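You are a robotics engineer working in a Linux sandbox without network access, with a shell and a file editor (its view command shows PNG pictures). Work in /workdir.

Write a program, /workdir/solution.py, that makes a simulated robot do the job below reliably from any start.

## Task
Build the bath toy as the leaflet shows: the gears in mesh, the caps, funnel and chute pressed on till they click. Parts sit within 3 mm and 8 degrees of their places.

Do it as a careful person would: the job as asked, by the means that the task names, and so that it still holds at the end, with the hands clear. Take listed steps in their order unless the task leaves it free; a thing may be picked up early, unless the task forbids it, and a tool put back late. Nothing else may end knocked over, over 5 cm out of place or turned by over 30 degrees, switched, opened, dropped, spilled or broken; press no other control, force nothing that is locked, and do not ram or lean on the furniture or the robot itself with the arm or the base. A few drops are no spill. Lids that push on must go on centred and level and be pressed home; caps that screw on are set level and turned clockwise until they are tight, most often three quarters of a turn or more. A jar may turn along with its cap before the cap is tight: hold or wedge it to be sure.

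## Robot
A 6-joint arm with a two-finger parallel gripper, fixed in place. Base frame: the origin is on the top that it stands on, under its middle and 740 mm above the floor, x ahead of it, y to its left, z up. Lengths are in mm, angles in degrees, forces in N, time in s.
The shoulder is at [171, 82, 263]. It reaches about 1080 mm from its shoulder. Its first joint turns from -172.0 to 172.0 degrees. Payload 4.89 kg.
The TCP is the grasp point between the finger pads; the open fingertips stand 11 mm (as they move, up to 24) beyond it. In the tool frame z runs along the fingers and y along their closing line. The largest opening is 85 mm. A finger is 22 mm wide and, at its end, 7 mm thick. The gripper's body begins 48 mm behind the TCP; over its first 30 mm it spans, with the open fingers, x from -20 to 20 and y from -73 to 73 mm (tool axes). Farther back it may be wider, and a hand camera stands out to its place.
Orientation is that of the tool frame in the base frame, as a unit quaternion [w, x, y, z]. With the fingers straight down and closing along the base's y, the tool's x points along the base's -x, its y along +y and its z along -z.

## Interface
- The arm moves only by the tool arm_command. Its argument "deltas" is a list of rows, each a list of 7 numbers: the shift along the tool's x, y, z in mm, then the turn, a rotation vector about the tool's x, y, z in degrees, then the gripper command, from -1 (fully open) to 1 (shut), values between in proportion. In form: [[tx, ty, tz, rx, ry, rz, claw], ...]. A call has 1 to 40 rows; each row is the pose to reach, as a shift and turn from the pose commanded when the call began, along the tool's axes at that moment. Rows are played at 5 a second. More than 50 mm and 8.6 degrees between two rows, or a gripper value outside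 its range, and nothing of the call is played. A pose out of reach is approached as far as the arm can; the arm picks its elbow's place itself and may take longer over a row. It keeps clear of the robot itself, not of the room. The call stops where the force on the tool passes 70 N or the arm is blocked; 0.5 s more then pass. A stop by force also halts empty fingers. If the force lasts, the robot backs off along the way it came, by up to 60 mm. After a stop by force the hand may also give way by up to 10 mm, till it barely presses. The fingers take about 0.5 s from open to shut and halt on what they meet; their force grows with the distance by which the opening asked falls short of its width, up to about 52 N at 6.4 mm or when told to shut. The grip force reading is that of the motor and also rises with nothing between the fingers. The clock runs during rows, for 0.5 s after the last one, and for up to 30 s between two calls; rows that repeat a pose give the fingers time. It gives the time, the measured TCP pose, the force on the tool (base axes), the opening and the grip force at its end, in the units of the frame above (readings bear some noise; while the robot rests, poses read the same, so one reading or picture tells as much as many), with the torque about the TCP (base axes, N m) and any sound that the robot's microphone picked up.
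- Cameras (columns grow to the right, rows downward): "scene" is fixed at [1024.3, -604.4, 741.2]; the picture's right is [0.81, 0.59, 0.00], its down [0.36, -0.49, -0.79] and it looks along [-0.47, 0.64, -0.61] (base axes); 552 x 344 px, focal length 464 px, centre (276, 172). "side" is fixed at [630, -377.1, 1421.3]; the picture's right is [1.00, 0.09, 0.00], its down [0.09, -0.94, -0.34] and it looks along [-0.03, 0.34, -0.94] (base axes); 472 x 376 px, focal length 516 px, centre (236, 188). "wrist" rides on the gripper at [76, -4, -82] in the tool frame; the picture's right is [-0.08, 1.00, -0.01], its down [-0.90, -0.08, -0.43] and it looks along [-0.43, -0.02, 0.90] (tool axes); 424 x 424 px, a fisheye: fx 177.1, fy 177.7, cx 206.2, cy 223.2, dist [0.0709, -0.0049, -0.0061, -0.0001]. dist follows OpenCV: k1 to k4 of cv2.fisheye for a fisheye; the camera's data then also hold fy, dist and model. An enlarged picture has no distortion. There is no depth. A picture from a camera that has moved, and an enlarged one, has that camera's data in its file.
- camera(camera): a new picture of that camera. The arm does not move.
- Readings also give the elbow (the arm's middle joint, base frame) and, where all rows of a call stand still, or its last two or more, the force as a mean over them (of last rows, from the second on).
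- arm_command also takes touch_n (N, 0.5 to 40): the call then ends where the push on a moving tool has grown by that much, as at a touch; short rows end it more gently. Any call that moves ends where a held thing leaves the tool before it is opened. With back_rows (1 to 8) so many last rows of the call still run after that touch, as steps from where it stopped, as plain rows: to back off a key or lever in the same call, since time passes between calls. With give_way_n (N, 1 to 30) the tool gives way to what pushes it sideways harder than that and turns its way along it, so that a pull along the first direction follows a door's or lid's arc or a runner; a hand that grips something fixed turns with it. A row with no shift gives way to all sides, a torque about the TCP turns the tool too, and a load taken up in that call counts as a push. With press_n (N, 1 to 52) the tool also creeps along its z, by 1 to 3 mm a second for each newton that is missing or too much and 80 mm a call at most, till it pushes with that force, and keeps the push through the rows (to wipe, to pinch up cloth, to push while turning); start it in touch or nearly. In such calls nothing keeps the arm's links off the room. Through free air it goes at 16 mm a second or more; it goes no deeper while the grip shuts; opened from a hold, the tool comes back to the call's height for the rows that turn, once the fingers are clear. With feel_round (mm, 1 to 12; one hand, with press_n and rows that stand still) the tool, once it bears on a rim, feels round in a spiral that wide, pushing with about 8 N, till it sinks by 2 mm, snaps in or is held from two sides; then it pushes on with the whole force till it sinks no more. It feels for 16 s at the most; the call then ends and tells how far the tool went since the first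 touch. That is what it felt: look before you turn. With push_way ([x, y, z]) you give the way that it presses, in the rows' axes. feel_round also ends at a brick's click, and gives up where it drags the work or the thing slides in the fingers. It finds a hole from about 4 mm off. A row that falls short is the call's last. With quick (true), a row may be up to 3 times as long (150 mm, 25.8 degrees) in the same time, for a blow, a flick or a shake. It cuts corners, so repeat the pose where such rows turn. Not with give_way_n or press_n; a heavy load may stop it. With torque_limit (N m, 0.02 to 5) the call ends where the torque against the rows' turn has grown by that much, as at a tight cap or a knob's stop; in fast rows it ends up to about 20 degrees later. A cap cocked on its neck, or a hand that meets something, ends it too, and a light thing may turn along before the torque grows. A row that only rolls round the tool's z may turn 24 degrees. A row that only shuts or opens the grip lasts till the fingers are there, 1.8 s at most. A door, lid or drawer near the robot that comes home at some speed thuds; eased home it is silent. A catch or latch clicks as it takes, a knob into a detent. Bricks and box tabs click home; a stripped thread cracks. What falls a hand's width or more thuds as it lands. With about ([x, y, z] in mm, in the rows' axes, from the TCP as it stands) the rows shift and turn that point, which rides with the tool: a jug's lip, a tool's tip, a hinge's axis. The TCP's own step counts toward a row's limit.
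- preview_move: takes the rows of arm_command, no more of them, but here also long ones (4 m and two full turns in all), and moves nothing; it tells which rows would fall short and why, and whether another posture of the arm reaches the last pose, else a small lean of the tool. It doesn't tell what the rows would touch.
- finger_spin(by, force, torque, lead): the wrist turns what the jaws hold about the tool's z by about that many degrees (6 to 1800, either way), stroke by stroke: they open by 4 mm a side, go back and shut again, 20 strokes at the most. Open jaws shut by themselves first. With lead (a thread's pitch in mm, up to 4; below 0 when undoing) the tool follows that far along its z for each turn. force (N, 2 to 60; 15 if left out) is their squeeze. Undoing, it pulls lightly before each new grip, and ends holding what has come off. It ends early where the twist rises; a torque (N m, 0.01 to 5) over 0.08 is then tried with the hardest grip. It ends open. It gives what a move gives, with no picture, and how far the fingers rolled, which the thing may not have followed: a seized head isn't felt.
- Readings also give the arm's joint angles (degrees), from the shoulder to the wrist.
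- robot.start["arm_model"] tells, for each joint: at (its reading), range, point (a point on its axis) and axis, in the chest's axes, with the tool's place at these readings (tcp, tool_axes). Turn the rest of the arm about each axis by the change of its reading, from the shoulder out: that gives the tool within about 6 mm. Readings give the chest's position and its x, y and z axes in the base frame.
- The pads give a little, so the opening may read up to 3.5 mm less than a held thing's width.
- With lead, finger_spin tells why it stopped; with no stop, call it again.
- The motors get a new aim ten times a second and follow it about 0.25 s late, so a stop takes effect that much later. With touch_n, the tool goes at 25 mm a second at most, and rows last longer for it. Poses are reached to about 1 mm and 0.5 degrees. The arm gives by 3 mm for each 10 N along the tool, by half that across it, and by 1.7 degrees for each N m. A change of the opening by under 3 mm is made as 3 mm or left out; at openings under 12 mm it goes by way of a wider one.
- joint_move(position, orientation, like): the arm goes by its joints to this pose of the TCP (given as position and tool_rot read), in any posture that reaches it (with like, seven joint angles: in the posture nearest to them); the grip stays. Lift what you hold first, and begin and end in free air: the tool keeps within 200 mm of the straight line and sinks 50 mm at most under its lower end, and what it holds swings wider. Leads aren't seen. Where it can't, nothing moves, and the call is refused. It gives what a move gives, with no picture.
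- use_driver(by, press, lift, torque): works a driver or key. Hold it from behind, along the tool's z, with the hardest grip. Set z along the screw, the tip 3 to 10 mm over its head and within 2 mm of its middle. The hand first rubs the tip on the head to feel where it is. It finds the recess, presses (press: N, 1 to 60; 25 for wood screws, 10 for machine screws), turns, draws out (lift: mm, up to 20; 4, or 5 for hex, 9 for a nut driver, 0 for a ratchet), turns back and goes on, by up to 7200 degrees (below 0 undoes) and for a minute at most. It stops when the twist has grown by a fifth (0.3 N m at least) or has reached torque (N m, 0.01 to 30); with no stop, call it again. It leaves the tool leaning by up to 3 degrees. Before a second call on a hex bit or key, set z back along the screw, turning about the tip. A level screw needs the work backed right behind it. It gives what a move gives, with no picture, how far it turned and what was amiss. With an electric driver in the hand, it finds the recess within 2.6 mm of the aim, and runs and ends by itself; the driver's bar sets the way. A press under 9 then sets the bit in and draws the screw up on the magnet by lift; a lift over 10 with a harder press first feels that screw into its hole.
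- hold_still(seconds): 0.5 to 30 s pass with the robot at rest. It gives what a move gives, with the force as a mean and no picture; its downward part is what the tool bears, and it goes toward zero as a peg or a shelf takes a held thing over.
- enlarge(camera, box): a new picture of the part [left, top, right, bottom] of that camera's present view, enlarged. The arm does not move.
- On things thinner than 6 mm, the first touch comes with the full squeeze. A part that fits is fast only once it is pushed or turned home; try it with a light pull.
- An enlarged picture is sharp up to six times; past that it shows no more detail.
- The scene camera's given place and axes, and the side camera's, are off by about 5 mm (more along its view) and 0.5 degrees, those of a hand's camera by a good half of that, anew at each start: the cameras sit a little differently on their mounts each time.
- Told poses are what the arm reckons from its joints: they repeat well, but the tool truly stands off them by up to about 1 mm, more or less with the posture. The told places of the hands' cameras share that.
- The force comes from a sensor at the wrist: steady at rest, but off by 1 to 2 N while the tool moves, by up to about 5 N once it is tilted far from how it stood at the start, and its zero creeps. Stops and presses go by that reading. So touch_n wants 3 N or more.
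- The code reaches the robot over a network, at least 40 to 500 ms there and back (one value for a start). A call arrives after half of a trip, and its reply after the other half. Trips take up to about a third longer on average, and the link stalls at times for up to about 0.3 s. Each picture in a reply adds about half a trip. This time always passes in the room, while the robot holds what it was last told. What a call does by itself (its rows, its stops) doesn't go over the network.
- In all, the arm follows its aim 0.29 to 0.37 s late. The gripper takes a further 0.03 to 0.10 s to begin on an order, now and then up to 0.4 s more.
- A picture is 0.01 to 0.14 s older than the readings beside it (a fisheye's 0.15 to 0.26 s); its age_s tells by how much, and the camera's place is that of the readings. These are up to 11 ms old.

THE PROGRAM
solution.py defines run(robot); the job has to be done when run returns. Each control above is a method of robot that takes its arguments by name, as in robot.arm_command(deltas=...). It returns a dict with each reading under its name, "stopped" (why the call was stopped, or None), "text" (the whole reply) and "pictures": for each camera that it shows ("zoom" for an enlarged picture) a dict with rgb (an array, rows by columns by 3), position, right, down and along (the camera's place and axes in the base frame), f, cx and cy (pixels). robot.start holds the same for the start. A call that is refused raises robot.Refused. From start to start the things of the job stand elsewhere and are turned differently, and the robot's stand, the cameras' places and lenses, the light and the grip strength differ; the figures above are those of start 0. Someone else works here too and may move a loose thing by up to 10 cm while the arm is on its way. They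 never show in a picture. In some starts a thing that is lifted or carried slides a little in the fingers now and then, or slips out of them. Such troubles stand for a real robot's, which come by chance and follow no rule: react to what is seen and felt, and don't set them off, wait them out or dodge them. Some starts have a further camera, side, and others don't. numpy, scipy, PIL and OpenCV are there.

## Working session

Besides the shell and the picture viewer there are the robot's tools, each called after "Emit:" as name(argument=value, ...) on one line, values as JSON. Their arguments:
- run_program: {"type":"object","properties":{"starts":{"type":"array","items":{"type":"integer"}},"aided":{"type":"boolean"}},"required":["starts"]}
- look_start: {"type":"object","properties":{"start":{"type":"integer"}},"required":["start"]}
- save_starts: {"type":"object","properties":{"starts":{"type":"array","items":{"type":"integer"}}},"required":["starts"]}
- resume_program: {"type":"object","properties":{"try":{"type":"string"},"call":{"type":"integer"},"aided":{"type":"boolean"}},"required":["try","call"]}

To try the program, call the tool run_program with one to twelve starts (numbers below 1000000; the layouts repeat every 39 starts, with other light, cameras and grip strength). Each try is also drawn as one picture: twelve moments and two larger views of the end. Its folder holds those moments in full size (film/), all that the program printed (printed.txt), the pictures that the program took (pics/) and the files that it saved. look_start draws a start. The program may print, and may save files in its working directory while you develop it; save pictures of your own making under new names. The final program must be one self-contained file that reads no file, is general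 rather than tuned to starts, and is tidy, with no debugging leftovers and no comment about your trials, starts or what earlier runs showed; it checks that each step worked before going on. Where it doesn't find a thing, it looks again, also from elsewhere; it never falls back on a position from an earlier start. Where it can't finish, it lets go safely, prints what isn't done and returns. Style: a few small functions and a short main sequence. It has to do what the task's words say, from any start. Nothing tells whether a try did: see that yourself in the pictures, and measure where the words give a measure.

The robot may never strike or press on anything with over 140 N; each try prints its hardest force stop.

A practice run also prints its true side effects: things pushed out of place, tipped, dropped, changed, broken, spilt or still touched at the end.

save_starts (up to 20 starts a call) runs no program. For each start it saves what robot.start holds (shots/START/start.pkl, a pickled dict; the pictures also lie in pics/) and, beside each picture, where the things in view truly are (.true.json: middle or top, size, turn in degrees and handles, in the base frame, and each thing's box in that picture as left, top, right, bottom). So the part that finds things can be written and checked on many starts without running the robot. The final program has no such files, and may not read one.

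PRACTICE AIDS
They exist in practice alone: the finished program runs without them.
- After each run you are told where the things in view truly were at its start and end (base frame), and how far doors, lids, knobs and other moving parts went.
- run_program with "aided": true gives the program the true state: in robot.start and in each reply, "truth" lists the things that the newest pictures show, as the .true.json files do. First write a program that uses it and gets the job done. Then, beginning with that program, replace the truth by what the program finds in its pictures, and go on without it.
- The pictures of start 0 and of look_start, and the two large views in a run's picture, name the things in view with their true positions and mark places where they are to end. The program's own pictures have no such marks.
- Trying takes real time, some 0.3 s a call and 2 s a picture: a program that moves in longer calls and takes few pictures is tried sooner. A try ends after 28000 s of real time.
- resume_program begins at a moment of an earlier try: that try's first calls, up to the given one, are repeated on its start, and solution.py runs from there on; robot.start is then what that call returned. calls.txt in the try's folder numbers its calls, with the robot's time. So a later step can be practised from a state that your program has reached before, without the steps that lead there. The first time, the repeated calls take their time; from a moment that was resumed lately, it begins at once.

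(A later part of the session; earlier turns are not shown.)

View /tmp/scene0.png

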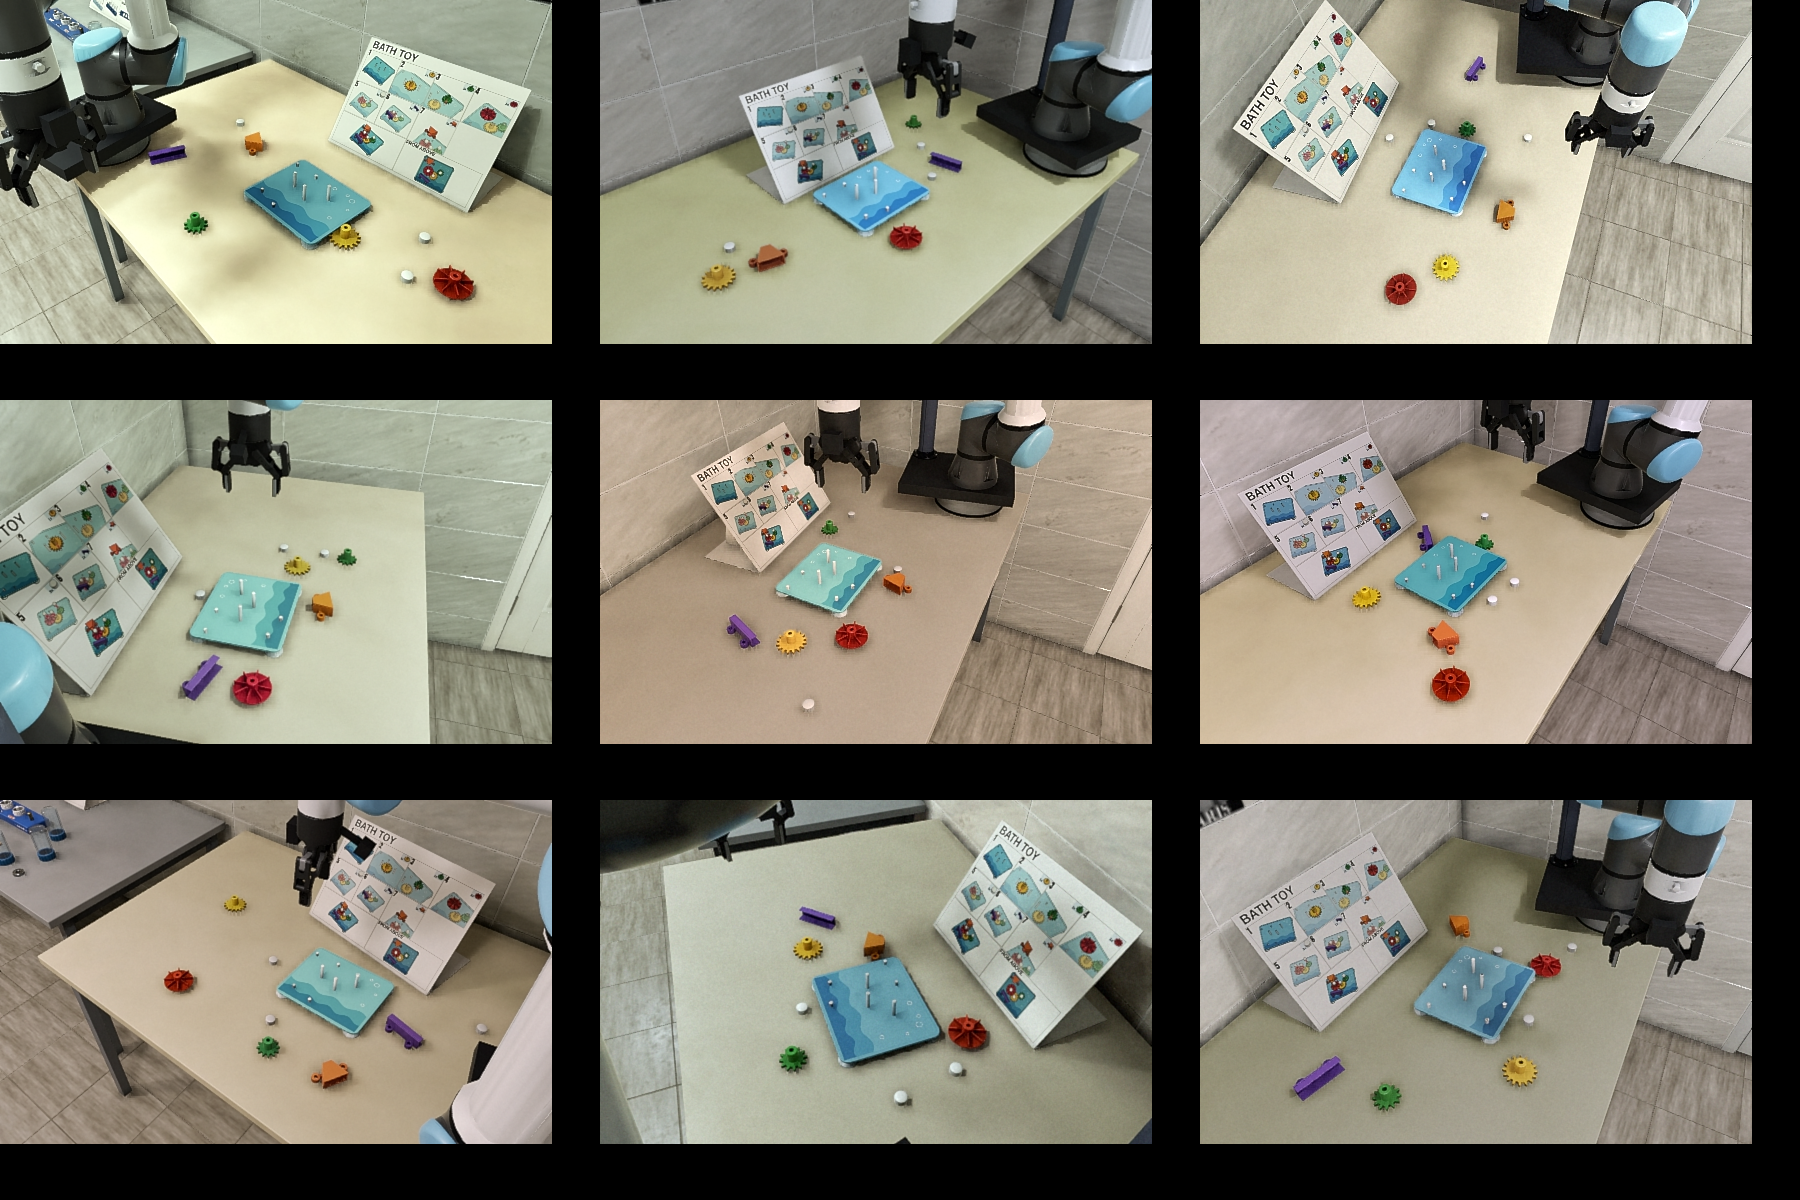

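View /tmp/scene9.png

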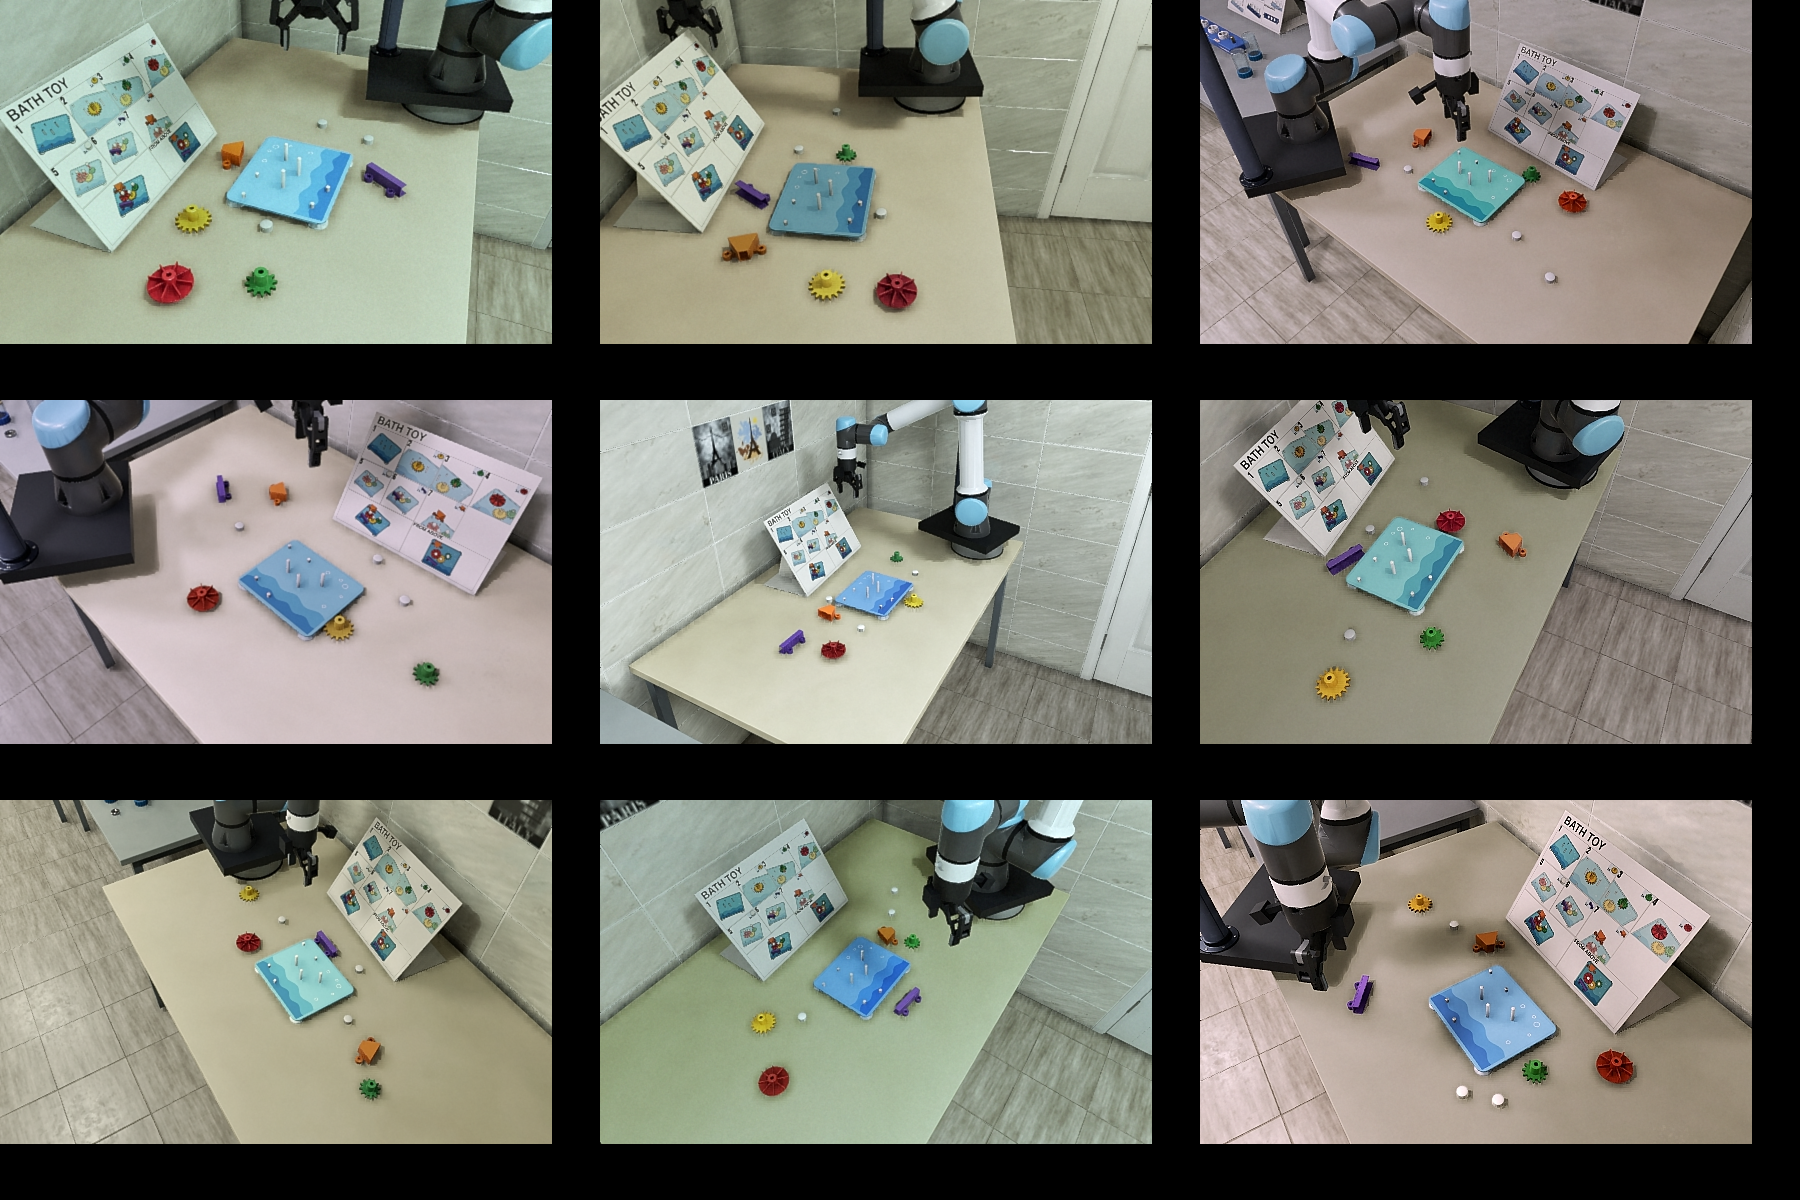

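View /tmp/scene18.png

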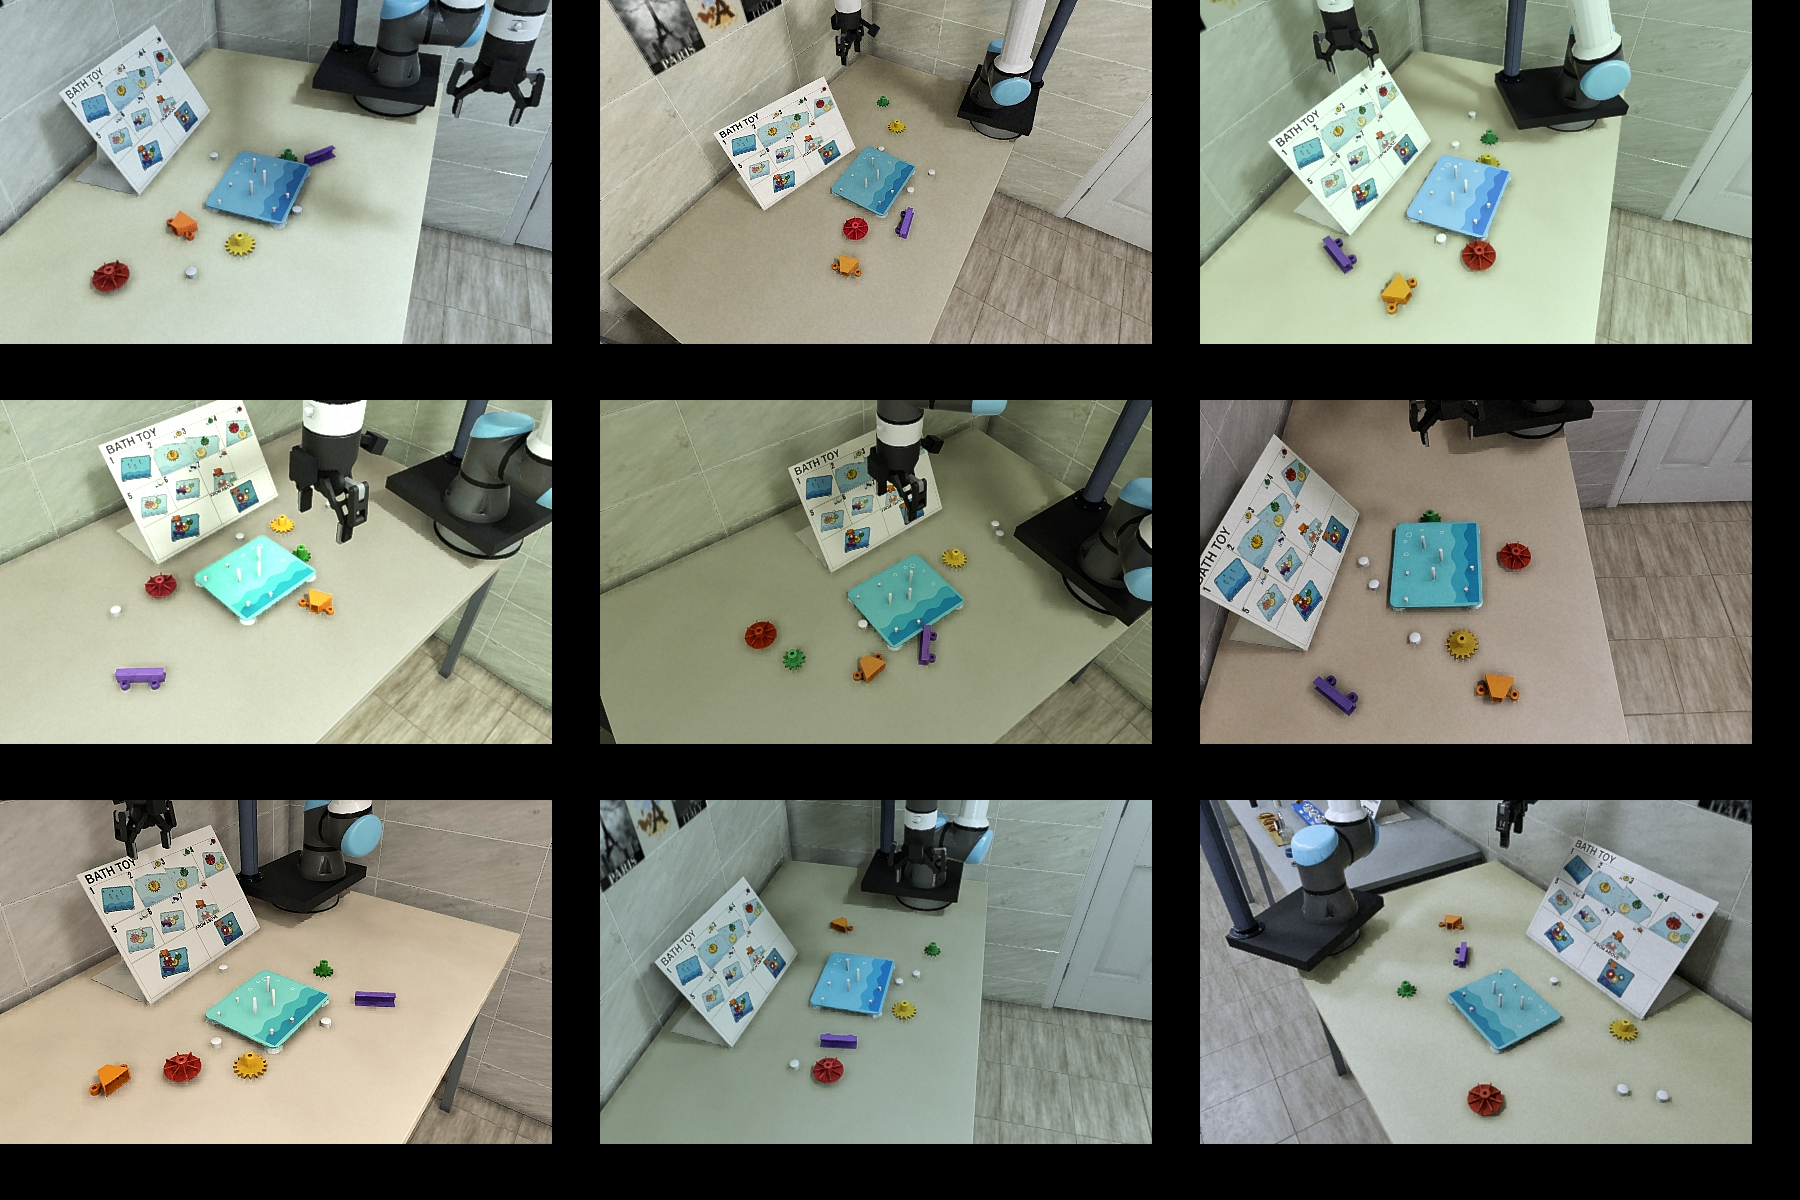

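View /tmp/scene27.png

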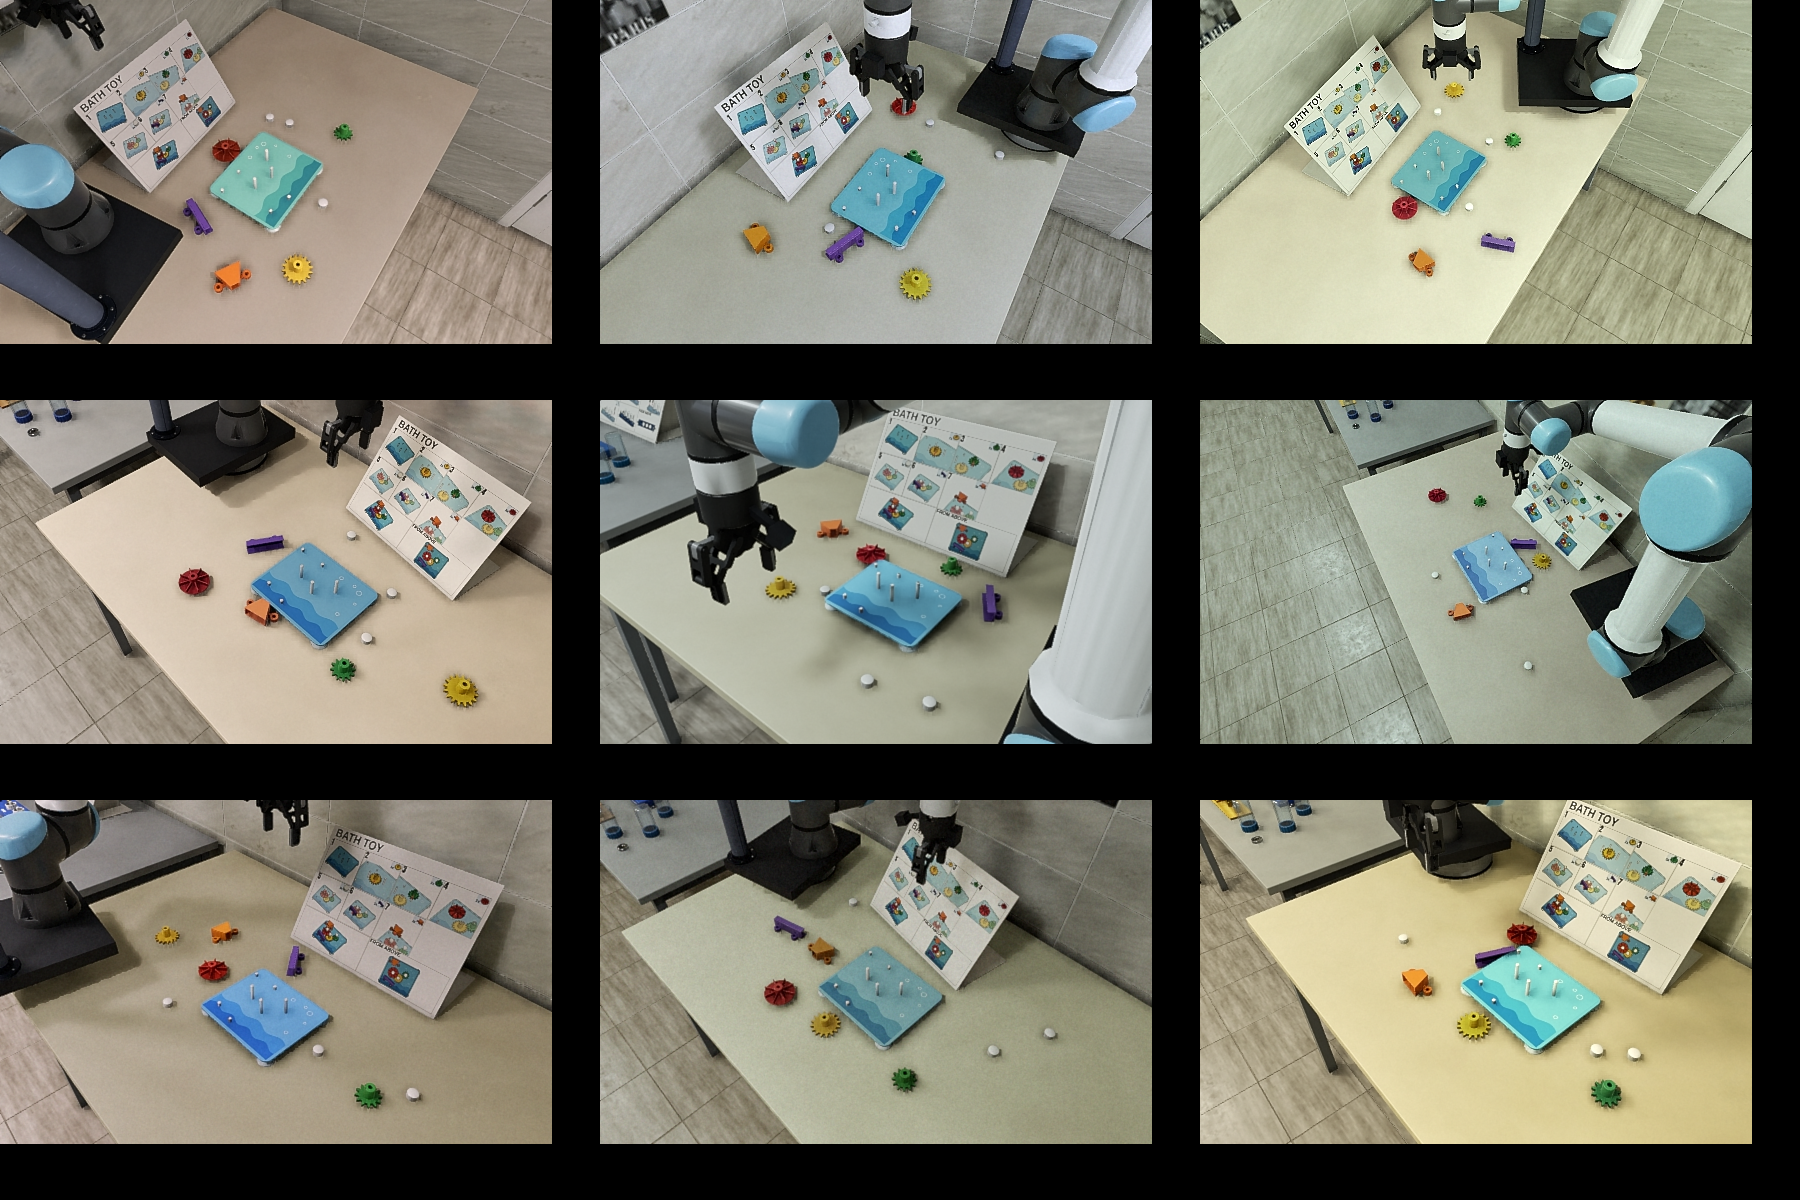

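```bash
cd /workdir; cat > /tmp/t.py <<'E'
import json,glob,numpy as np
for s in range(39):
    T={}
    for f in glob.glob(f'shots/{s}/pics/*.true.json'):
        for t in json.load(open(f))['things']:
            T[(t['name'],tuple(t['centre']))]=t
    out=[]
    for k,t in sorted(T.items()):
        n=t['name'].split()
        out.append(f"{n[0][0]}{n[-1][0]}({t['centre'][0]:.0f},{t['centre'][1]:.0f})"+('' if t['tilt']==0 else 'TILT'))
    print(s,len(T),set(t['foot_top_z'][0] for t in T.values()),' '.join(out))
S={}
for s in range(39):
    for f in glob.glob(f'shots/{s}/pics/*.true.json'):
        for t in json.load(open(f))['things']:
            S.setdefault(t['name'],set()).add(tuple(t['size']))
print(S)
E
python3 /tmp/t.py
cat > solution.py <<'E'
def run(robot):
    r=robot.enlarge(camera='side',box=[205,10,385,150]); print(r['text']); print({k:(v if k!='rgb' else v.shape) for k,v in r['pictures']['zoom'].items()})
    robot.enlarge(camera='scene',box=[340,35,450,125])
    robot.enlarge(camera='scene',box=[425,60,535,150])
    robot.enlarge(camera='scene',box=[335,75,445,165])
    robot.enlarge(camera='scene',box=[390,110,490,200])
    robot.enlarge(camera='scene',box=[240,150,380,260])
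E
```

```text
0 8 {0.0} hc(235,299) hc(867,170) hc(880,45) lg(724,70) pw(960,80) sg(434,-98) tf(339,229) wc(186,48)
1 8 {-8.0} hc(314,-260) hc(388,-119) hc(928,-150) lg(976,-79) pw(592,38) sg(247,-382) tf(871,-69) wc(315,-150)
2 8 {-9.0} hc(299,-451) hc(329,-170) hc(362,-561) lg(720,-355) pw(782,-450) sg(312,-345) tf(571,-220) wc(77,-341)
3 9 {-6.0} hc(571,-24) hc(796,-285) hc(799,-177) lg(726,-225) ll(487,177) pw(333,-205) sg(785,-344) tf(585,-302) wc(339,-105)
4 9 {-7.0} hc(203,-352) hc(440,-149) hc(881,-224) lg(743,-320) ll(331,-560) pw(698,-196) sg(299,-390) tf(499,-139) wc(750,-432)
5 8 {-8.0} hc(328,-275) hc(501,-13) hc(588,-11) lg(792,-244) pw(821,88) sg(433,-181) tf(751,-10) wc(538,-312)
6 8 {-4.0} hc(132,-340) hc(580,-153) hc(660,-335) lg(868,-505) pw(840,-163) sg(551,-83) tf(401,-76) wc(291,-248)
7 8 {-3.0} hc(234,-401) hc(243,-282) hc(519,-235) lg(674,-333) pw(284,-472) sg(422,-164) tf(589,-462) wc(755,-404)
8 8 {-4.0} hc(208,-95) hc(278,-291) hc(500,-162) lg(641,-154) pw(307,-152) sg(775,-404) tf(200,-423) wc(775,-561)
9 8 {-3.0} hc(183,-318) hc(235,-198) hc(576,-386) lg(582,-534) pw(746,-517) sg(711,-367) tf(364,-512) wc(399,-159)
10 9 {-9.0} hc(108,-284) hc(305,-368) hc(549,-156) lg(739,-258) ll(378,-606) pw(758,-129) sg(326,-244) tf(656,-430) wc(487,-450)
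11 8 {-5.0} hc(335,-186) hc(547,-548) hc(572,-699) lg(364,-423) pw(749,-491) sg(687,-344) tf(416,-54) wc(213,-101)
12 9 {-5.0} hc(402,-80) hc(703,-267) hc(715,-400) lg(552,-433) ll(831,-207) pw(283,-294) sg(684,-577) tf(525,25) wc(383,78)
13 9 {-4.0} hc(367,-53) hc(728,-165) hc(770,42) lg(527,71) ll(589,-403) pw(912,62) sg(324,-188) tf(790,-96) wc(975,-60)
14 9 {-6.0} hc(323,-288) hc(561,-279) hc(825,-83) lg(929,-27) ll(527,-464) pw(408,-117) sg(717,74) tf(375,67) wc(677,-255)
15 9 {-8.0} hc(-87,607) hc(32,745) hc(34,327) lg(82,169) ll(-254,482) pw(172,372) sg(84,942) tf(37,851) wc(-40,485)
16 8 {-2.0} hc(298,-158) hc(353,-61) hc(740,204) lg(839,178) pw(851,349) sg(348,82) tf(408,30) wc(458,278)
17 8 {-4.0} hc(419,66) hc(527,-412) hc(600,-418) lg(307,141) pw(828,-307) sg(667,-340) tf(520,9) wc(247,-207)
18 8 {-8.0} hc(459,-397) hc(590,-132) hc(827,-282) lg(725,-218) pw(888,-426) sg(408,-210) tf(721,-356) wc(378,-135)
19 9 {-2.0} hc(163,388) hc(206,492) hc(375,355) lg(368,211) ll(631,541) pw(311,705) sg(482,89) tf(278,827) wc(177,623)
20 9 {-3.0} hc(-37,-312) hc(102,-395) hc(433,-494) lg(201,-320) ll(163,-656) pw(499,-416) sg(94,-286) tf(552,-601) wc(422,-728)
21 8 {-9.0} hc(260,-312) hc(550,-327) hc(912,-256) lg(426,-311) pw(798,-270) sg(457,-181) tf(527,-22) wc(931,-56)
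22 9 {-8.0} hc(98,-315) hc(115,-279) hc(608,-253) lg(281,-286) ll(386,-542) pw(823,-366) sg(788,-268) tf(660,-148) wc(517,-119)
23 9 {-9.0} hc(442,-568) hc(514,-551) hc(672,-480) lg(709,-382) ll(429,-720) pw(518,-203) sg(350,-384) tf(827,-333) wc(756,-657)
24 9 {-3.0} hc(94,-488) hc(273,-700) hc(414,-511) lg(369,-706) ll(-56,-487) pw(275,-793) sg(297,-340) tf(193,-894) wc(456,-375)
25 8 {-7.0} hc(473,40) hc(520,-5) hc(886,-209) lg(632,30) pw(887,-118) sg(342,74) tf(281,-255) wc(788,-121)
26 9 {-1.0} hc(710,72) hc(936,-204) hc(1012,-187) lg(909,-30) ll(809,223) pw(685,-342) sg(368,-117) tf(340,205) wc(439,69)
27 9 {-9.0} hc(422,-465) hc(633,-194) hc(640,-260) lg(225,-481) ll(450,49) pw(455,-141) sg(680,-424) tf(132,-351) wc(230,-189)
28 9 {-1.0} hc(177,-285) hc(189,-50) hc(651,-329) lg(662,-76) ll(430,-572) pw(156,-391) sg(335,-260) tf(768,-460) wc(668,-265)
29 9 {-7.0} hc(121,-475) hc(239,-306) hc(473,-362) lg(24,-425) ll(228,-702) pw(482,-546) sg(232,-231) tf(647,-483) wc(583,-281)
30 9 {-6.0} hc(502,17) hc(698,-48) hc(743,-187) lg(956,-129) ll(619,157) pw(360,-390) sg(762,-281) tf(533,-322) wc(375,-180)
31 8 {-6.0} hc(288,-23) hc(404,-8) hc(627,-176) lg(719,-131) pw(616,-348) sg(426,-409) tf(766,-392) wc(295,-330)
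32 9 {-4.0} hc(262,-311) hc(368,-67) hc(543,-488) lg(143,-402) ll(-2,-527) pw(414,-869) sg(251,-771) tf(503,-317) wc(178,-498)
33 9 {-1.0} hc(193,-368) hc(381,-670) hc(457,-851) lg(302,-130) ll(703,-518) pw(330,-331) sg(389,-804) tf(430,-214) wc(514,-420)
34 9 {-1.0} hc(257,-64) hc(836,-305) hc(929,-184) lg(460,-465) ll(525,-30) pw(306,-458) sg(699,-482) tf(304,-285) wc(173,-267)
35 8 {-7.0} hc(12,838) hc(72,797) hc(293,298) lg(260,625) pw(18,423) sg(115,880) tf(320,458) wc(122,463)
36 9 {0.0} hc(184,-284) hc(235,-234) hc(651,-339) lg(53,-363) ll(404,-552) pw(813,-383) sg(161,-412) tf(622,-221) wc(647,-411)
37 9 {-7.0} hc(226,-586) hc(401,-374) hc(495,-648) lg(89,-457) ll(94,-755) pw(530,-349) sg(404,-699) tf(703,-530) wc(179,-351)
38 9 {-9.0} hc(221,-282) hc(320,-327) hc(640,-453) lg(444,-414) ll(422,-607) pw(285,-399) sg(704,-291) tf(753,-483) wc(917,-154)
{'paddle wheel': {(79.0, 79.0, 35.0), (73.0, 73.0, 32.0), (80.0, 80.0, 36.0), (75.0, 75.0, 33.0), (74.0, 74.0, 33.0), (78.0, 78.0, 35.0), (75.0, 75.0, 34.0), (82.0, 82.0, 37.0), (77.0, 77.0, 35.0), (79.0, 79.0, 36.0), (76.0, 76.0, 34.0), (70.0, 70.0, 31.0), (82.0, 82.0, 36.0), (71.0, 71.0, 32.0), (72.0, 72.0, 32.0), (77.0, 77.0, 34.0), (81.0, 81.0, 36.0), (73.0, 73.0, 33.0)}, 'large gear': {(75.0, 75.0, 36.0), (66.0, 66.0, 32.0), (70.0, 70.0, 33.0), (76.0, 76.0, 36.0), (68.0, 68.0, 33.0), (73.0, 73.0, 35.0), (71.0, 71.0, 34.0), (74.0, 74.0, 36.0), (68.0, 68.0, 32.0), (66.0, 66.0, 31.0), (69.0, 69.0, 33.0), (74.0, 74.0, 35.0), (70.0, 70.0, 34.0), (67.0, 67.0, 32.0), (76.0, 76.0, 37.0), (72.0, 72.0, 35.0)}, 'small gear': {(51.0, 51.0, 32.0), (57.0, 57.0, 36.0), (51.0, 51.0, 31.0), (58.0, 58.0, 36.0), (52.0, 52.0, 33.0), (59.0, 59.0, 37.0), (57.0, 57.0, 35.0), (53.0, 53.0, 33.0), (54.0, 54.0, 34.0), (59.0, 59.0, 36.0),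 (52.0, 52.0, 32.0), (54.0, 54.0, 33.0), (55.0, 55.0, 34.0), (56.0, 56.0, 35.0)}, 'hub cap': {(25.0, 25.0, 17.0), (26.0, 26.0, 17.0), (23.0, 23.0, 16.0), (25.0, 25.0, 16.0), (23.0, 23.0, 15.0), (22.0, 22.0, 15.0), (24.0, 24.0, 16.0)}, 'toy funnel': {(91.0, 46.0, 31.0), (86.0, 44.0, 30.0), (85.0, 43.0, 29.0), (83.0, 42.0, 29.0), (87.0, 44.0, 30.0), (88.0, 44.0, 30.0), (83.0, 42.0, 28.0), (82.0, 41.0, 28.0), (84.0, 42.0, 29.0), (93.0, 47.0, 32.0), (81.0, 41.0, 28.0), (89.0, 45.0, 31.0), (84.0, 43.0, 29.0), (92.0, 46.0, 32.0), (94.0, 47.0, 32.0)}, 'water chute': {(100.0, 59.0, 29.0), (92.0, 54.0, 26.0), (93.0, 54.0, 26.0), (106.0, 62.0, 30.0), (99.0, 58.0, 28.0), (96.0, 56.0, 27.0), (100.0, 59.0, 28.0), (94.0, 55.0, 27.0), (103.0, 60.0, 29.0), (93.0, 55.0, 27.0), (101.0, 59.0, 29.0), (95.0, 56.0, 27.0), (91.0, 53.0, 26.0), (104.0, 61.0, 30.0), (105.0, 62.0, 30.0), (96.0, 57.0, 27.0), (97.0, 57.0, 28.0), (91.0, 54.0, 26.0), (95.0, 55.0, 27.0)}, 'leaflet': {(409.0, 187.0, 258.0), (416.0, 191.0, 263.0), (435.0, 199.0, 275.0), (424.0, 194.0, 268.0), (433.0, 199.0, 274.0), (401.0, 184.0, 253.0), (403.0, 185.0, 255.0), (413.0, 189.0, 261.0), (406.0, 186.0, 256.0), (393.0, 180.0, 248.0), (392.0, 180.0, 248.0), (427.0, 196.0, 270.0), (409.0, 188.0, 258.0), (429.0, 197.0, 271.0), (395.0, 181.0, 250.0), (441.0, 202.0, 279.0), (391.0, 179.0, 247.0), (442.0, 202.0, 279.0), (447.0, 205.0, 282.0), (392.0, 180.0, 247.0)}}
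```

Emit:
run_program(starts=[0])

```text
start 0: the program ran to its end; ended at 2 s after 6 calls; force stops 0; side effects: none; picture: runs/003_start0/film.png
truly, at the start (base frame, mm): paddle wheel middle [960.0, 80.0, 17.0], turned 166.0 degrees; large gear middle [724.0, 70.0, 17.0], turned 147.0 degrees; small gear middle [434.0, -98.0, 17.0], turned 122.0 degrees; hub cap middle [235.0, 299.0, 8.0], turned -19.0 degrees; hub cap middle [880.0, 45.0, 8.0], turned 155.0 degrees; hub cap middle [867.0, 170.0, 8.0], turned 54.0 degrees; toy funnel middle [339.0, 229.0, 15.0], turned -44.0 degrees; water chute middle [186.0, 48.0, 14.0], turned -107.0 degrees
truly, at the end (base frame, mm): paddle wheel middle [960.0, 80.0, 17.0], turned 166.0 degrees; large gear middle [724.0, 70.0, 17.0], turned 147.0 degrees; small gear middle [434.0, -98.0, 17.0], turned 122.0 degrees; hub cap middle [235.0, 299.0, 8.0], turned -19.0 degrees; hub cap middle [880.0, 45.0, 8.0], turned 155.0 degrees; hub cap middle [867.0, 170.0, 8.0], turned 54.0 degrees; toy funnel middle [339.0, 229.0, 15.0], turned -44.0 degrees; water chute middle [186.0, 48.0, 14.0], turned -107.0 degrees
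2.62 times; it has an f, cx and cy of its own
{'position': array([ 630. , -377.1, 1421.3]), 'right': array([0.9958, 0.0915, 0.    ]), 'down': array([ 0.0861, -0.937 , -0.3386]), 'along': array([-0.031 ,  0.3372, -0.9409]), 'f': 1354.4, 'cx': 81.3, 'cy': 471.2, 'age_s': 0.042, 'rgb': (376, 472, 3)}
```

```bash
cd /workdir; ls -R runs/003_start0; cat runs/003_start0/calls.txt; cat > /workdir/mont.py <<'E'
import sys
from PIL import Image
def mont(files,out,cols=2,scale=1.0):
    ims=[Image.open(f).convert('RGB') for f in files]
    ims=[im.resize((int(im.width*scale),int(im.height*scale)),Image.LANCZOS) for im in ims]
    w=max(i.width for i in ims);h=max(i.height for i in ims)
    W=Image.new('RGB',(w*cols,h*((len(ims)+cols-1)//cols)))
    for i,im in enumerate(ims): W.paste(im,(w*(i%cols),h*(i//cols)))
    W.save(out)
if __name__=='__main__':
    mont(sys.argv[3:],'/tmp/m.png',int(sys.argv[1]),float(sys.argv[2]))
E
python3 mont.py 2 1.5 runs/003_start0/pics/*zoom*.png
```

```text
runs/003_start0:
calls.txt
film
film.png
pics
printed.txt
solution.py

runs/003_start0/film:
00_0s.png
01_0s.png
02_0s.png
03_0s.png
04_0s.png
05_0s.png
06_2s.png
07_2s.png
08_2s.png
09_2s.png
10_2s.png
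11_2s.png

runs/003_start0/pics:
000_scene.json
000_scene.png
000_side.json
000_side.png
000_wrist.json
000_wrist.png
001_zoom.json
001_zoom.png
002_zoom.json
002_zoom.png
003_zoom.json
003_zoom.png
004_zoom.json
004_zoom.png
005_zoom.json
005_zoom.png
006_zoom.json
006_zoom.png
1 0.1 s enlarge
2 0.4 s enlarge
3 0.7 s enlarge
4 0.9 s enlarge
5 1.2 s enlarge
6 1.5 s enlarge
```

View /tmp/m.png

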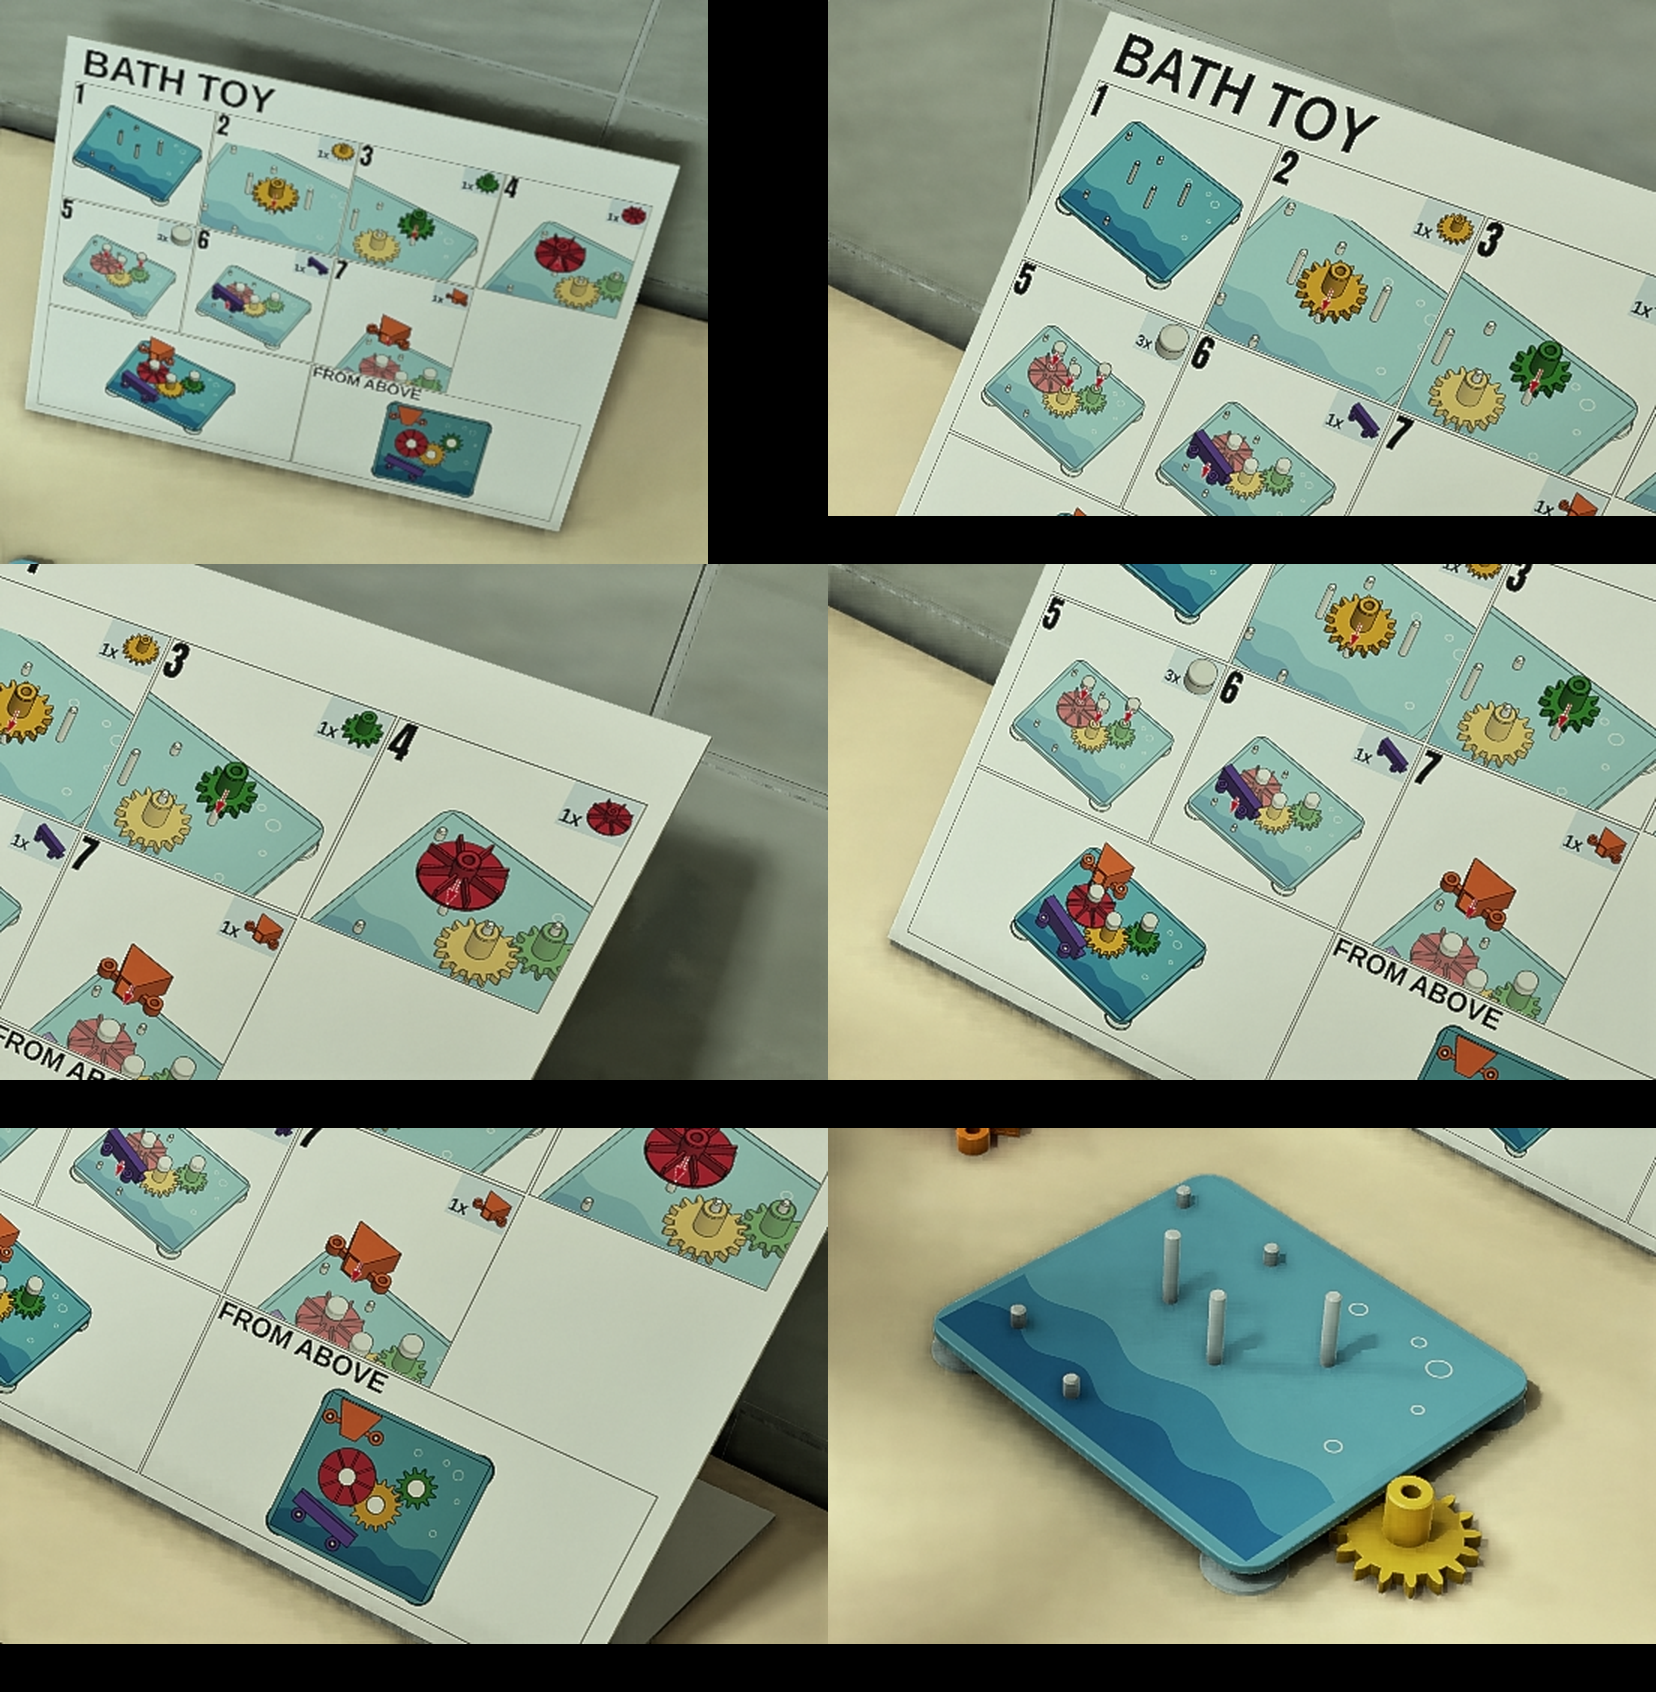

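```bash
mkdir -p /workdir/dev; cd /workdir; cat > dev/base.py <<'E'
import numpy as np, cv2, time, pickle
from scipy.spatial.transform import Rotation as Rot

def pose_of(r):
    w,x,y,z=r['tool_rot']
    return np.array(r['position'],float), Rot.from_quat([x,y,z,w]).as_matrix()
def down(yaw,pitch=0.0,roll=0.0):
    return Rot.from_euler('z',yaw,degrees=True).as_matrix()@np.diag([-1.,1,-1])@Rot.from_euler('yx',[pitch,roll],degrees=True).as_matrix()
def project(cam,P):
    R=np.array([cam['right'],cam['down'],cam['along']])
    q=(np.atleast_2d(P)-cam['position'])@R.T
    if cam.get('model')=='fisheye':
        r=np.hypot(q[:,0],q[:,1]);th=np.arctan2(r,q[:,2]);k=cam['dist']
        d=th*(1+k[0]*th**2+k[1]*th**4+k[2]*th**6+k[3]*th**8)/np.maximum(r,1e-9)
    else: d=1/q[:,2]
    return np.c_[cam['cx']+cam['f']*q[:,0]*d,cam['cy']+cam.get('fy',cam['f'])*q[:,1]*d]
class Arm:
    def __init__(s,robot):
        s.robot=robot;s.r=robot.start;s.p,s.R=pose_of(s.r);s.claw=-1;s.log=[]
        w=robot.start['pictures'].get('wrist')
        if w is None: w=robot.camera(camera='wrist')['pictures']['wrist']
        s.w={k:v for k,v in w.items() if k!='rgb'}
        s.w['position']=s.R.T@(w['position']-s.p)
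        for k in('right','down','along'): s.w[k]=s.R.T@w[k]
    def move(s,p,R=None,claw=None,step=40,hold=0,**kw):
        p=np.array(p,float);R=s.R if R is None else R
        if claw is not None: s.claw=claw
        while True:
            d=s.R.T@(p-s.p);rv=Rot.from_matrix(s.R.T@R).as_rotvec(degrees=True)
            n=max(1,int(np.ceil(max(np.linalg.norm(d)/step,np.linalg.norm(rv)/8))))
            m=min(n,40-hold)
            rows=[[*(d*i/n),*(rv*i/n),s.claw] for i in list(range(1,m+1))+[m]*hold]
            s.r=s.robot.arm_command(deltas=[[float(v) for v in r] for r in rows],**kw)
            if s.r['stopped']:
                s.p,s.R=pose_of(s.r);break
            s.p=s.p+s.R@(d*m/n);s.R=s.R@Rot.from_rotvec(rv*m/n,degrees=True).as_matrix()
            if m==n:break
        return s.r
    def zoom(s,P,half,tag=''):
        p,R=pose_of(s.r)
        u,v=project(s.w,R.T@(np.array(P)-p))[0]
        r=s.robot.enlarge(camera='wrist',box=[int(max(0,u-half)),int(max(0,v-half)),int(min(424,u+half)),int(min(424,v+half))])
        s.log.append(dict(tag=tag,p=p,R=R,pic=r['pictures']['zoom'],gap=s.r['finger_gap']))
        return r
    def save(s): pickle.dump(s.log,open('log.pkl','wb'))
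E
cat > dev/e1.py <<'E'
def run(robot):
    a=Arm(robot)
    t=time.time()
    r=a.move([434,-98,120]);print(r['text'],r.keys(),r['pictures'].keys(),time.time()-t)
    r=robot.camera(camera='wrist');print(r['text'],r.keys(),time.time()-t)
    r=a.zoom([434,-98,17],40,'sg');print(r['text'],r.keys(),{k:(v if k!='rgb' else v.shape) for k,v in r['pictures']['zoom'].items()},time.time()-t)
    r=robot.camera(camera='scene')
    u,v=project(r['pictures']['scene'],[434,-98,190])[0]
    robot.enlarge(camera='scene',box=[int(u-80),int(v-70),int(u+80),int(v+70)])
    r=a.move([434,-98,60]);print(r['text'])
    r=robot.camera(camera='wrist')
    a.zoom([434,-98,17],50,'sg')
    a.move([434,-98,120])
    for yaw in (0,-90,-170):
        r=a.move([339,229,100],down(yaw+60));print(r['text'])
        a.zoom([339,229,15],55,'tf')
    u,v=project(robot.start['pictures']['scene'],[339,229,170])[0]
    robot.enlarge(camera='scene',box=[int(u-70),int(v-60),int(u+70),int(v+60)])
    a.move([339,229,160])
    a.move([570,100,160],down(0))
    r=robot.camera(camera='wrist')
    r=a.zoom([570,100,20],110,'board');print(r['text'],r.keys(),{k:(v if k!='rgb' else v.shape) for k,v in r['pictures']['zoom'].items()},time.time()-t)
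    r=a.move([960,80,100],down(0));print(r['text'])
    a.zoom([960,80,17],50,'pw')
    a.zoom([880,45,8],35,'hc')
    a.save()
E
cat dev/base.py dev/e1.py > solution.py
```

```text
(no output)
```

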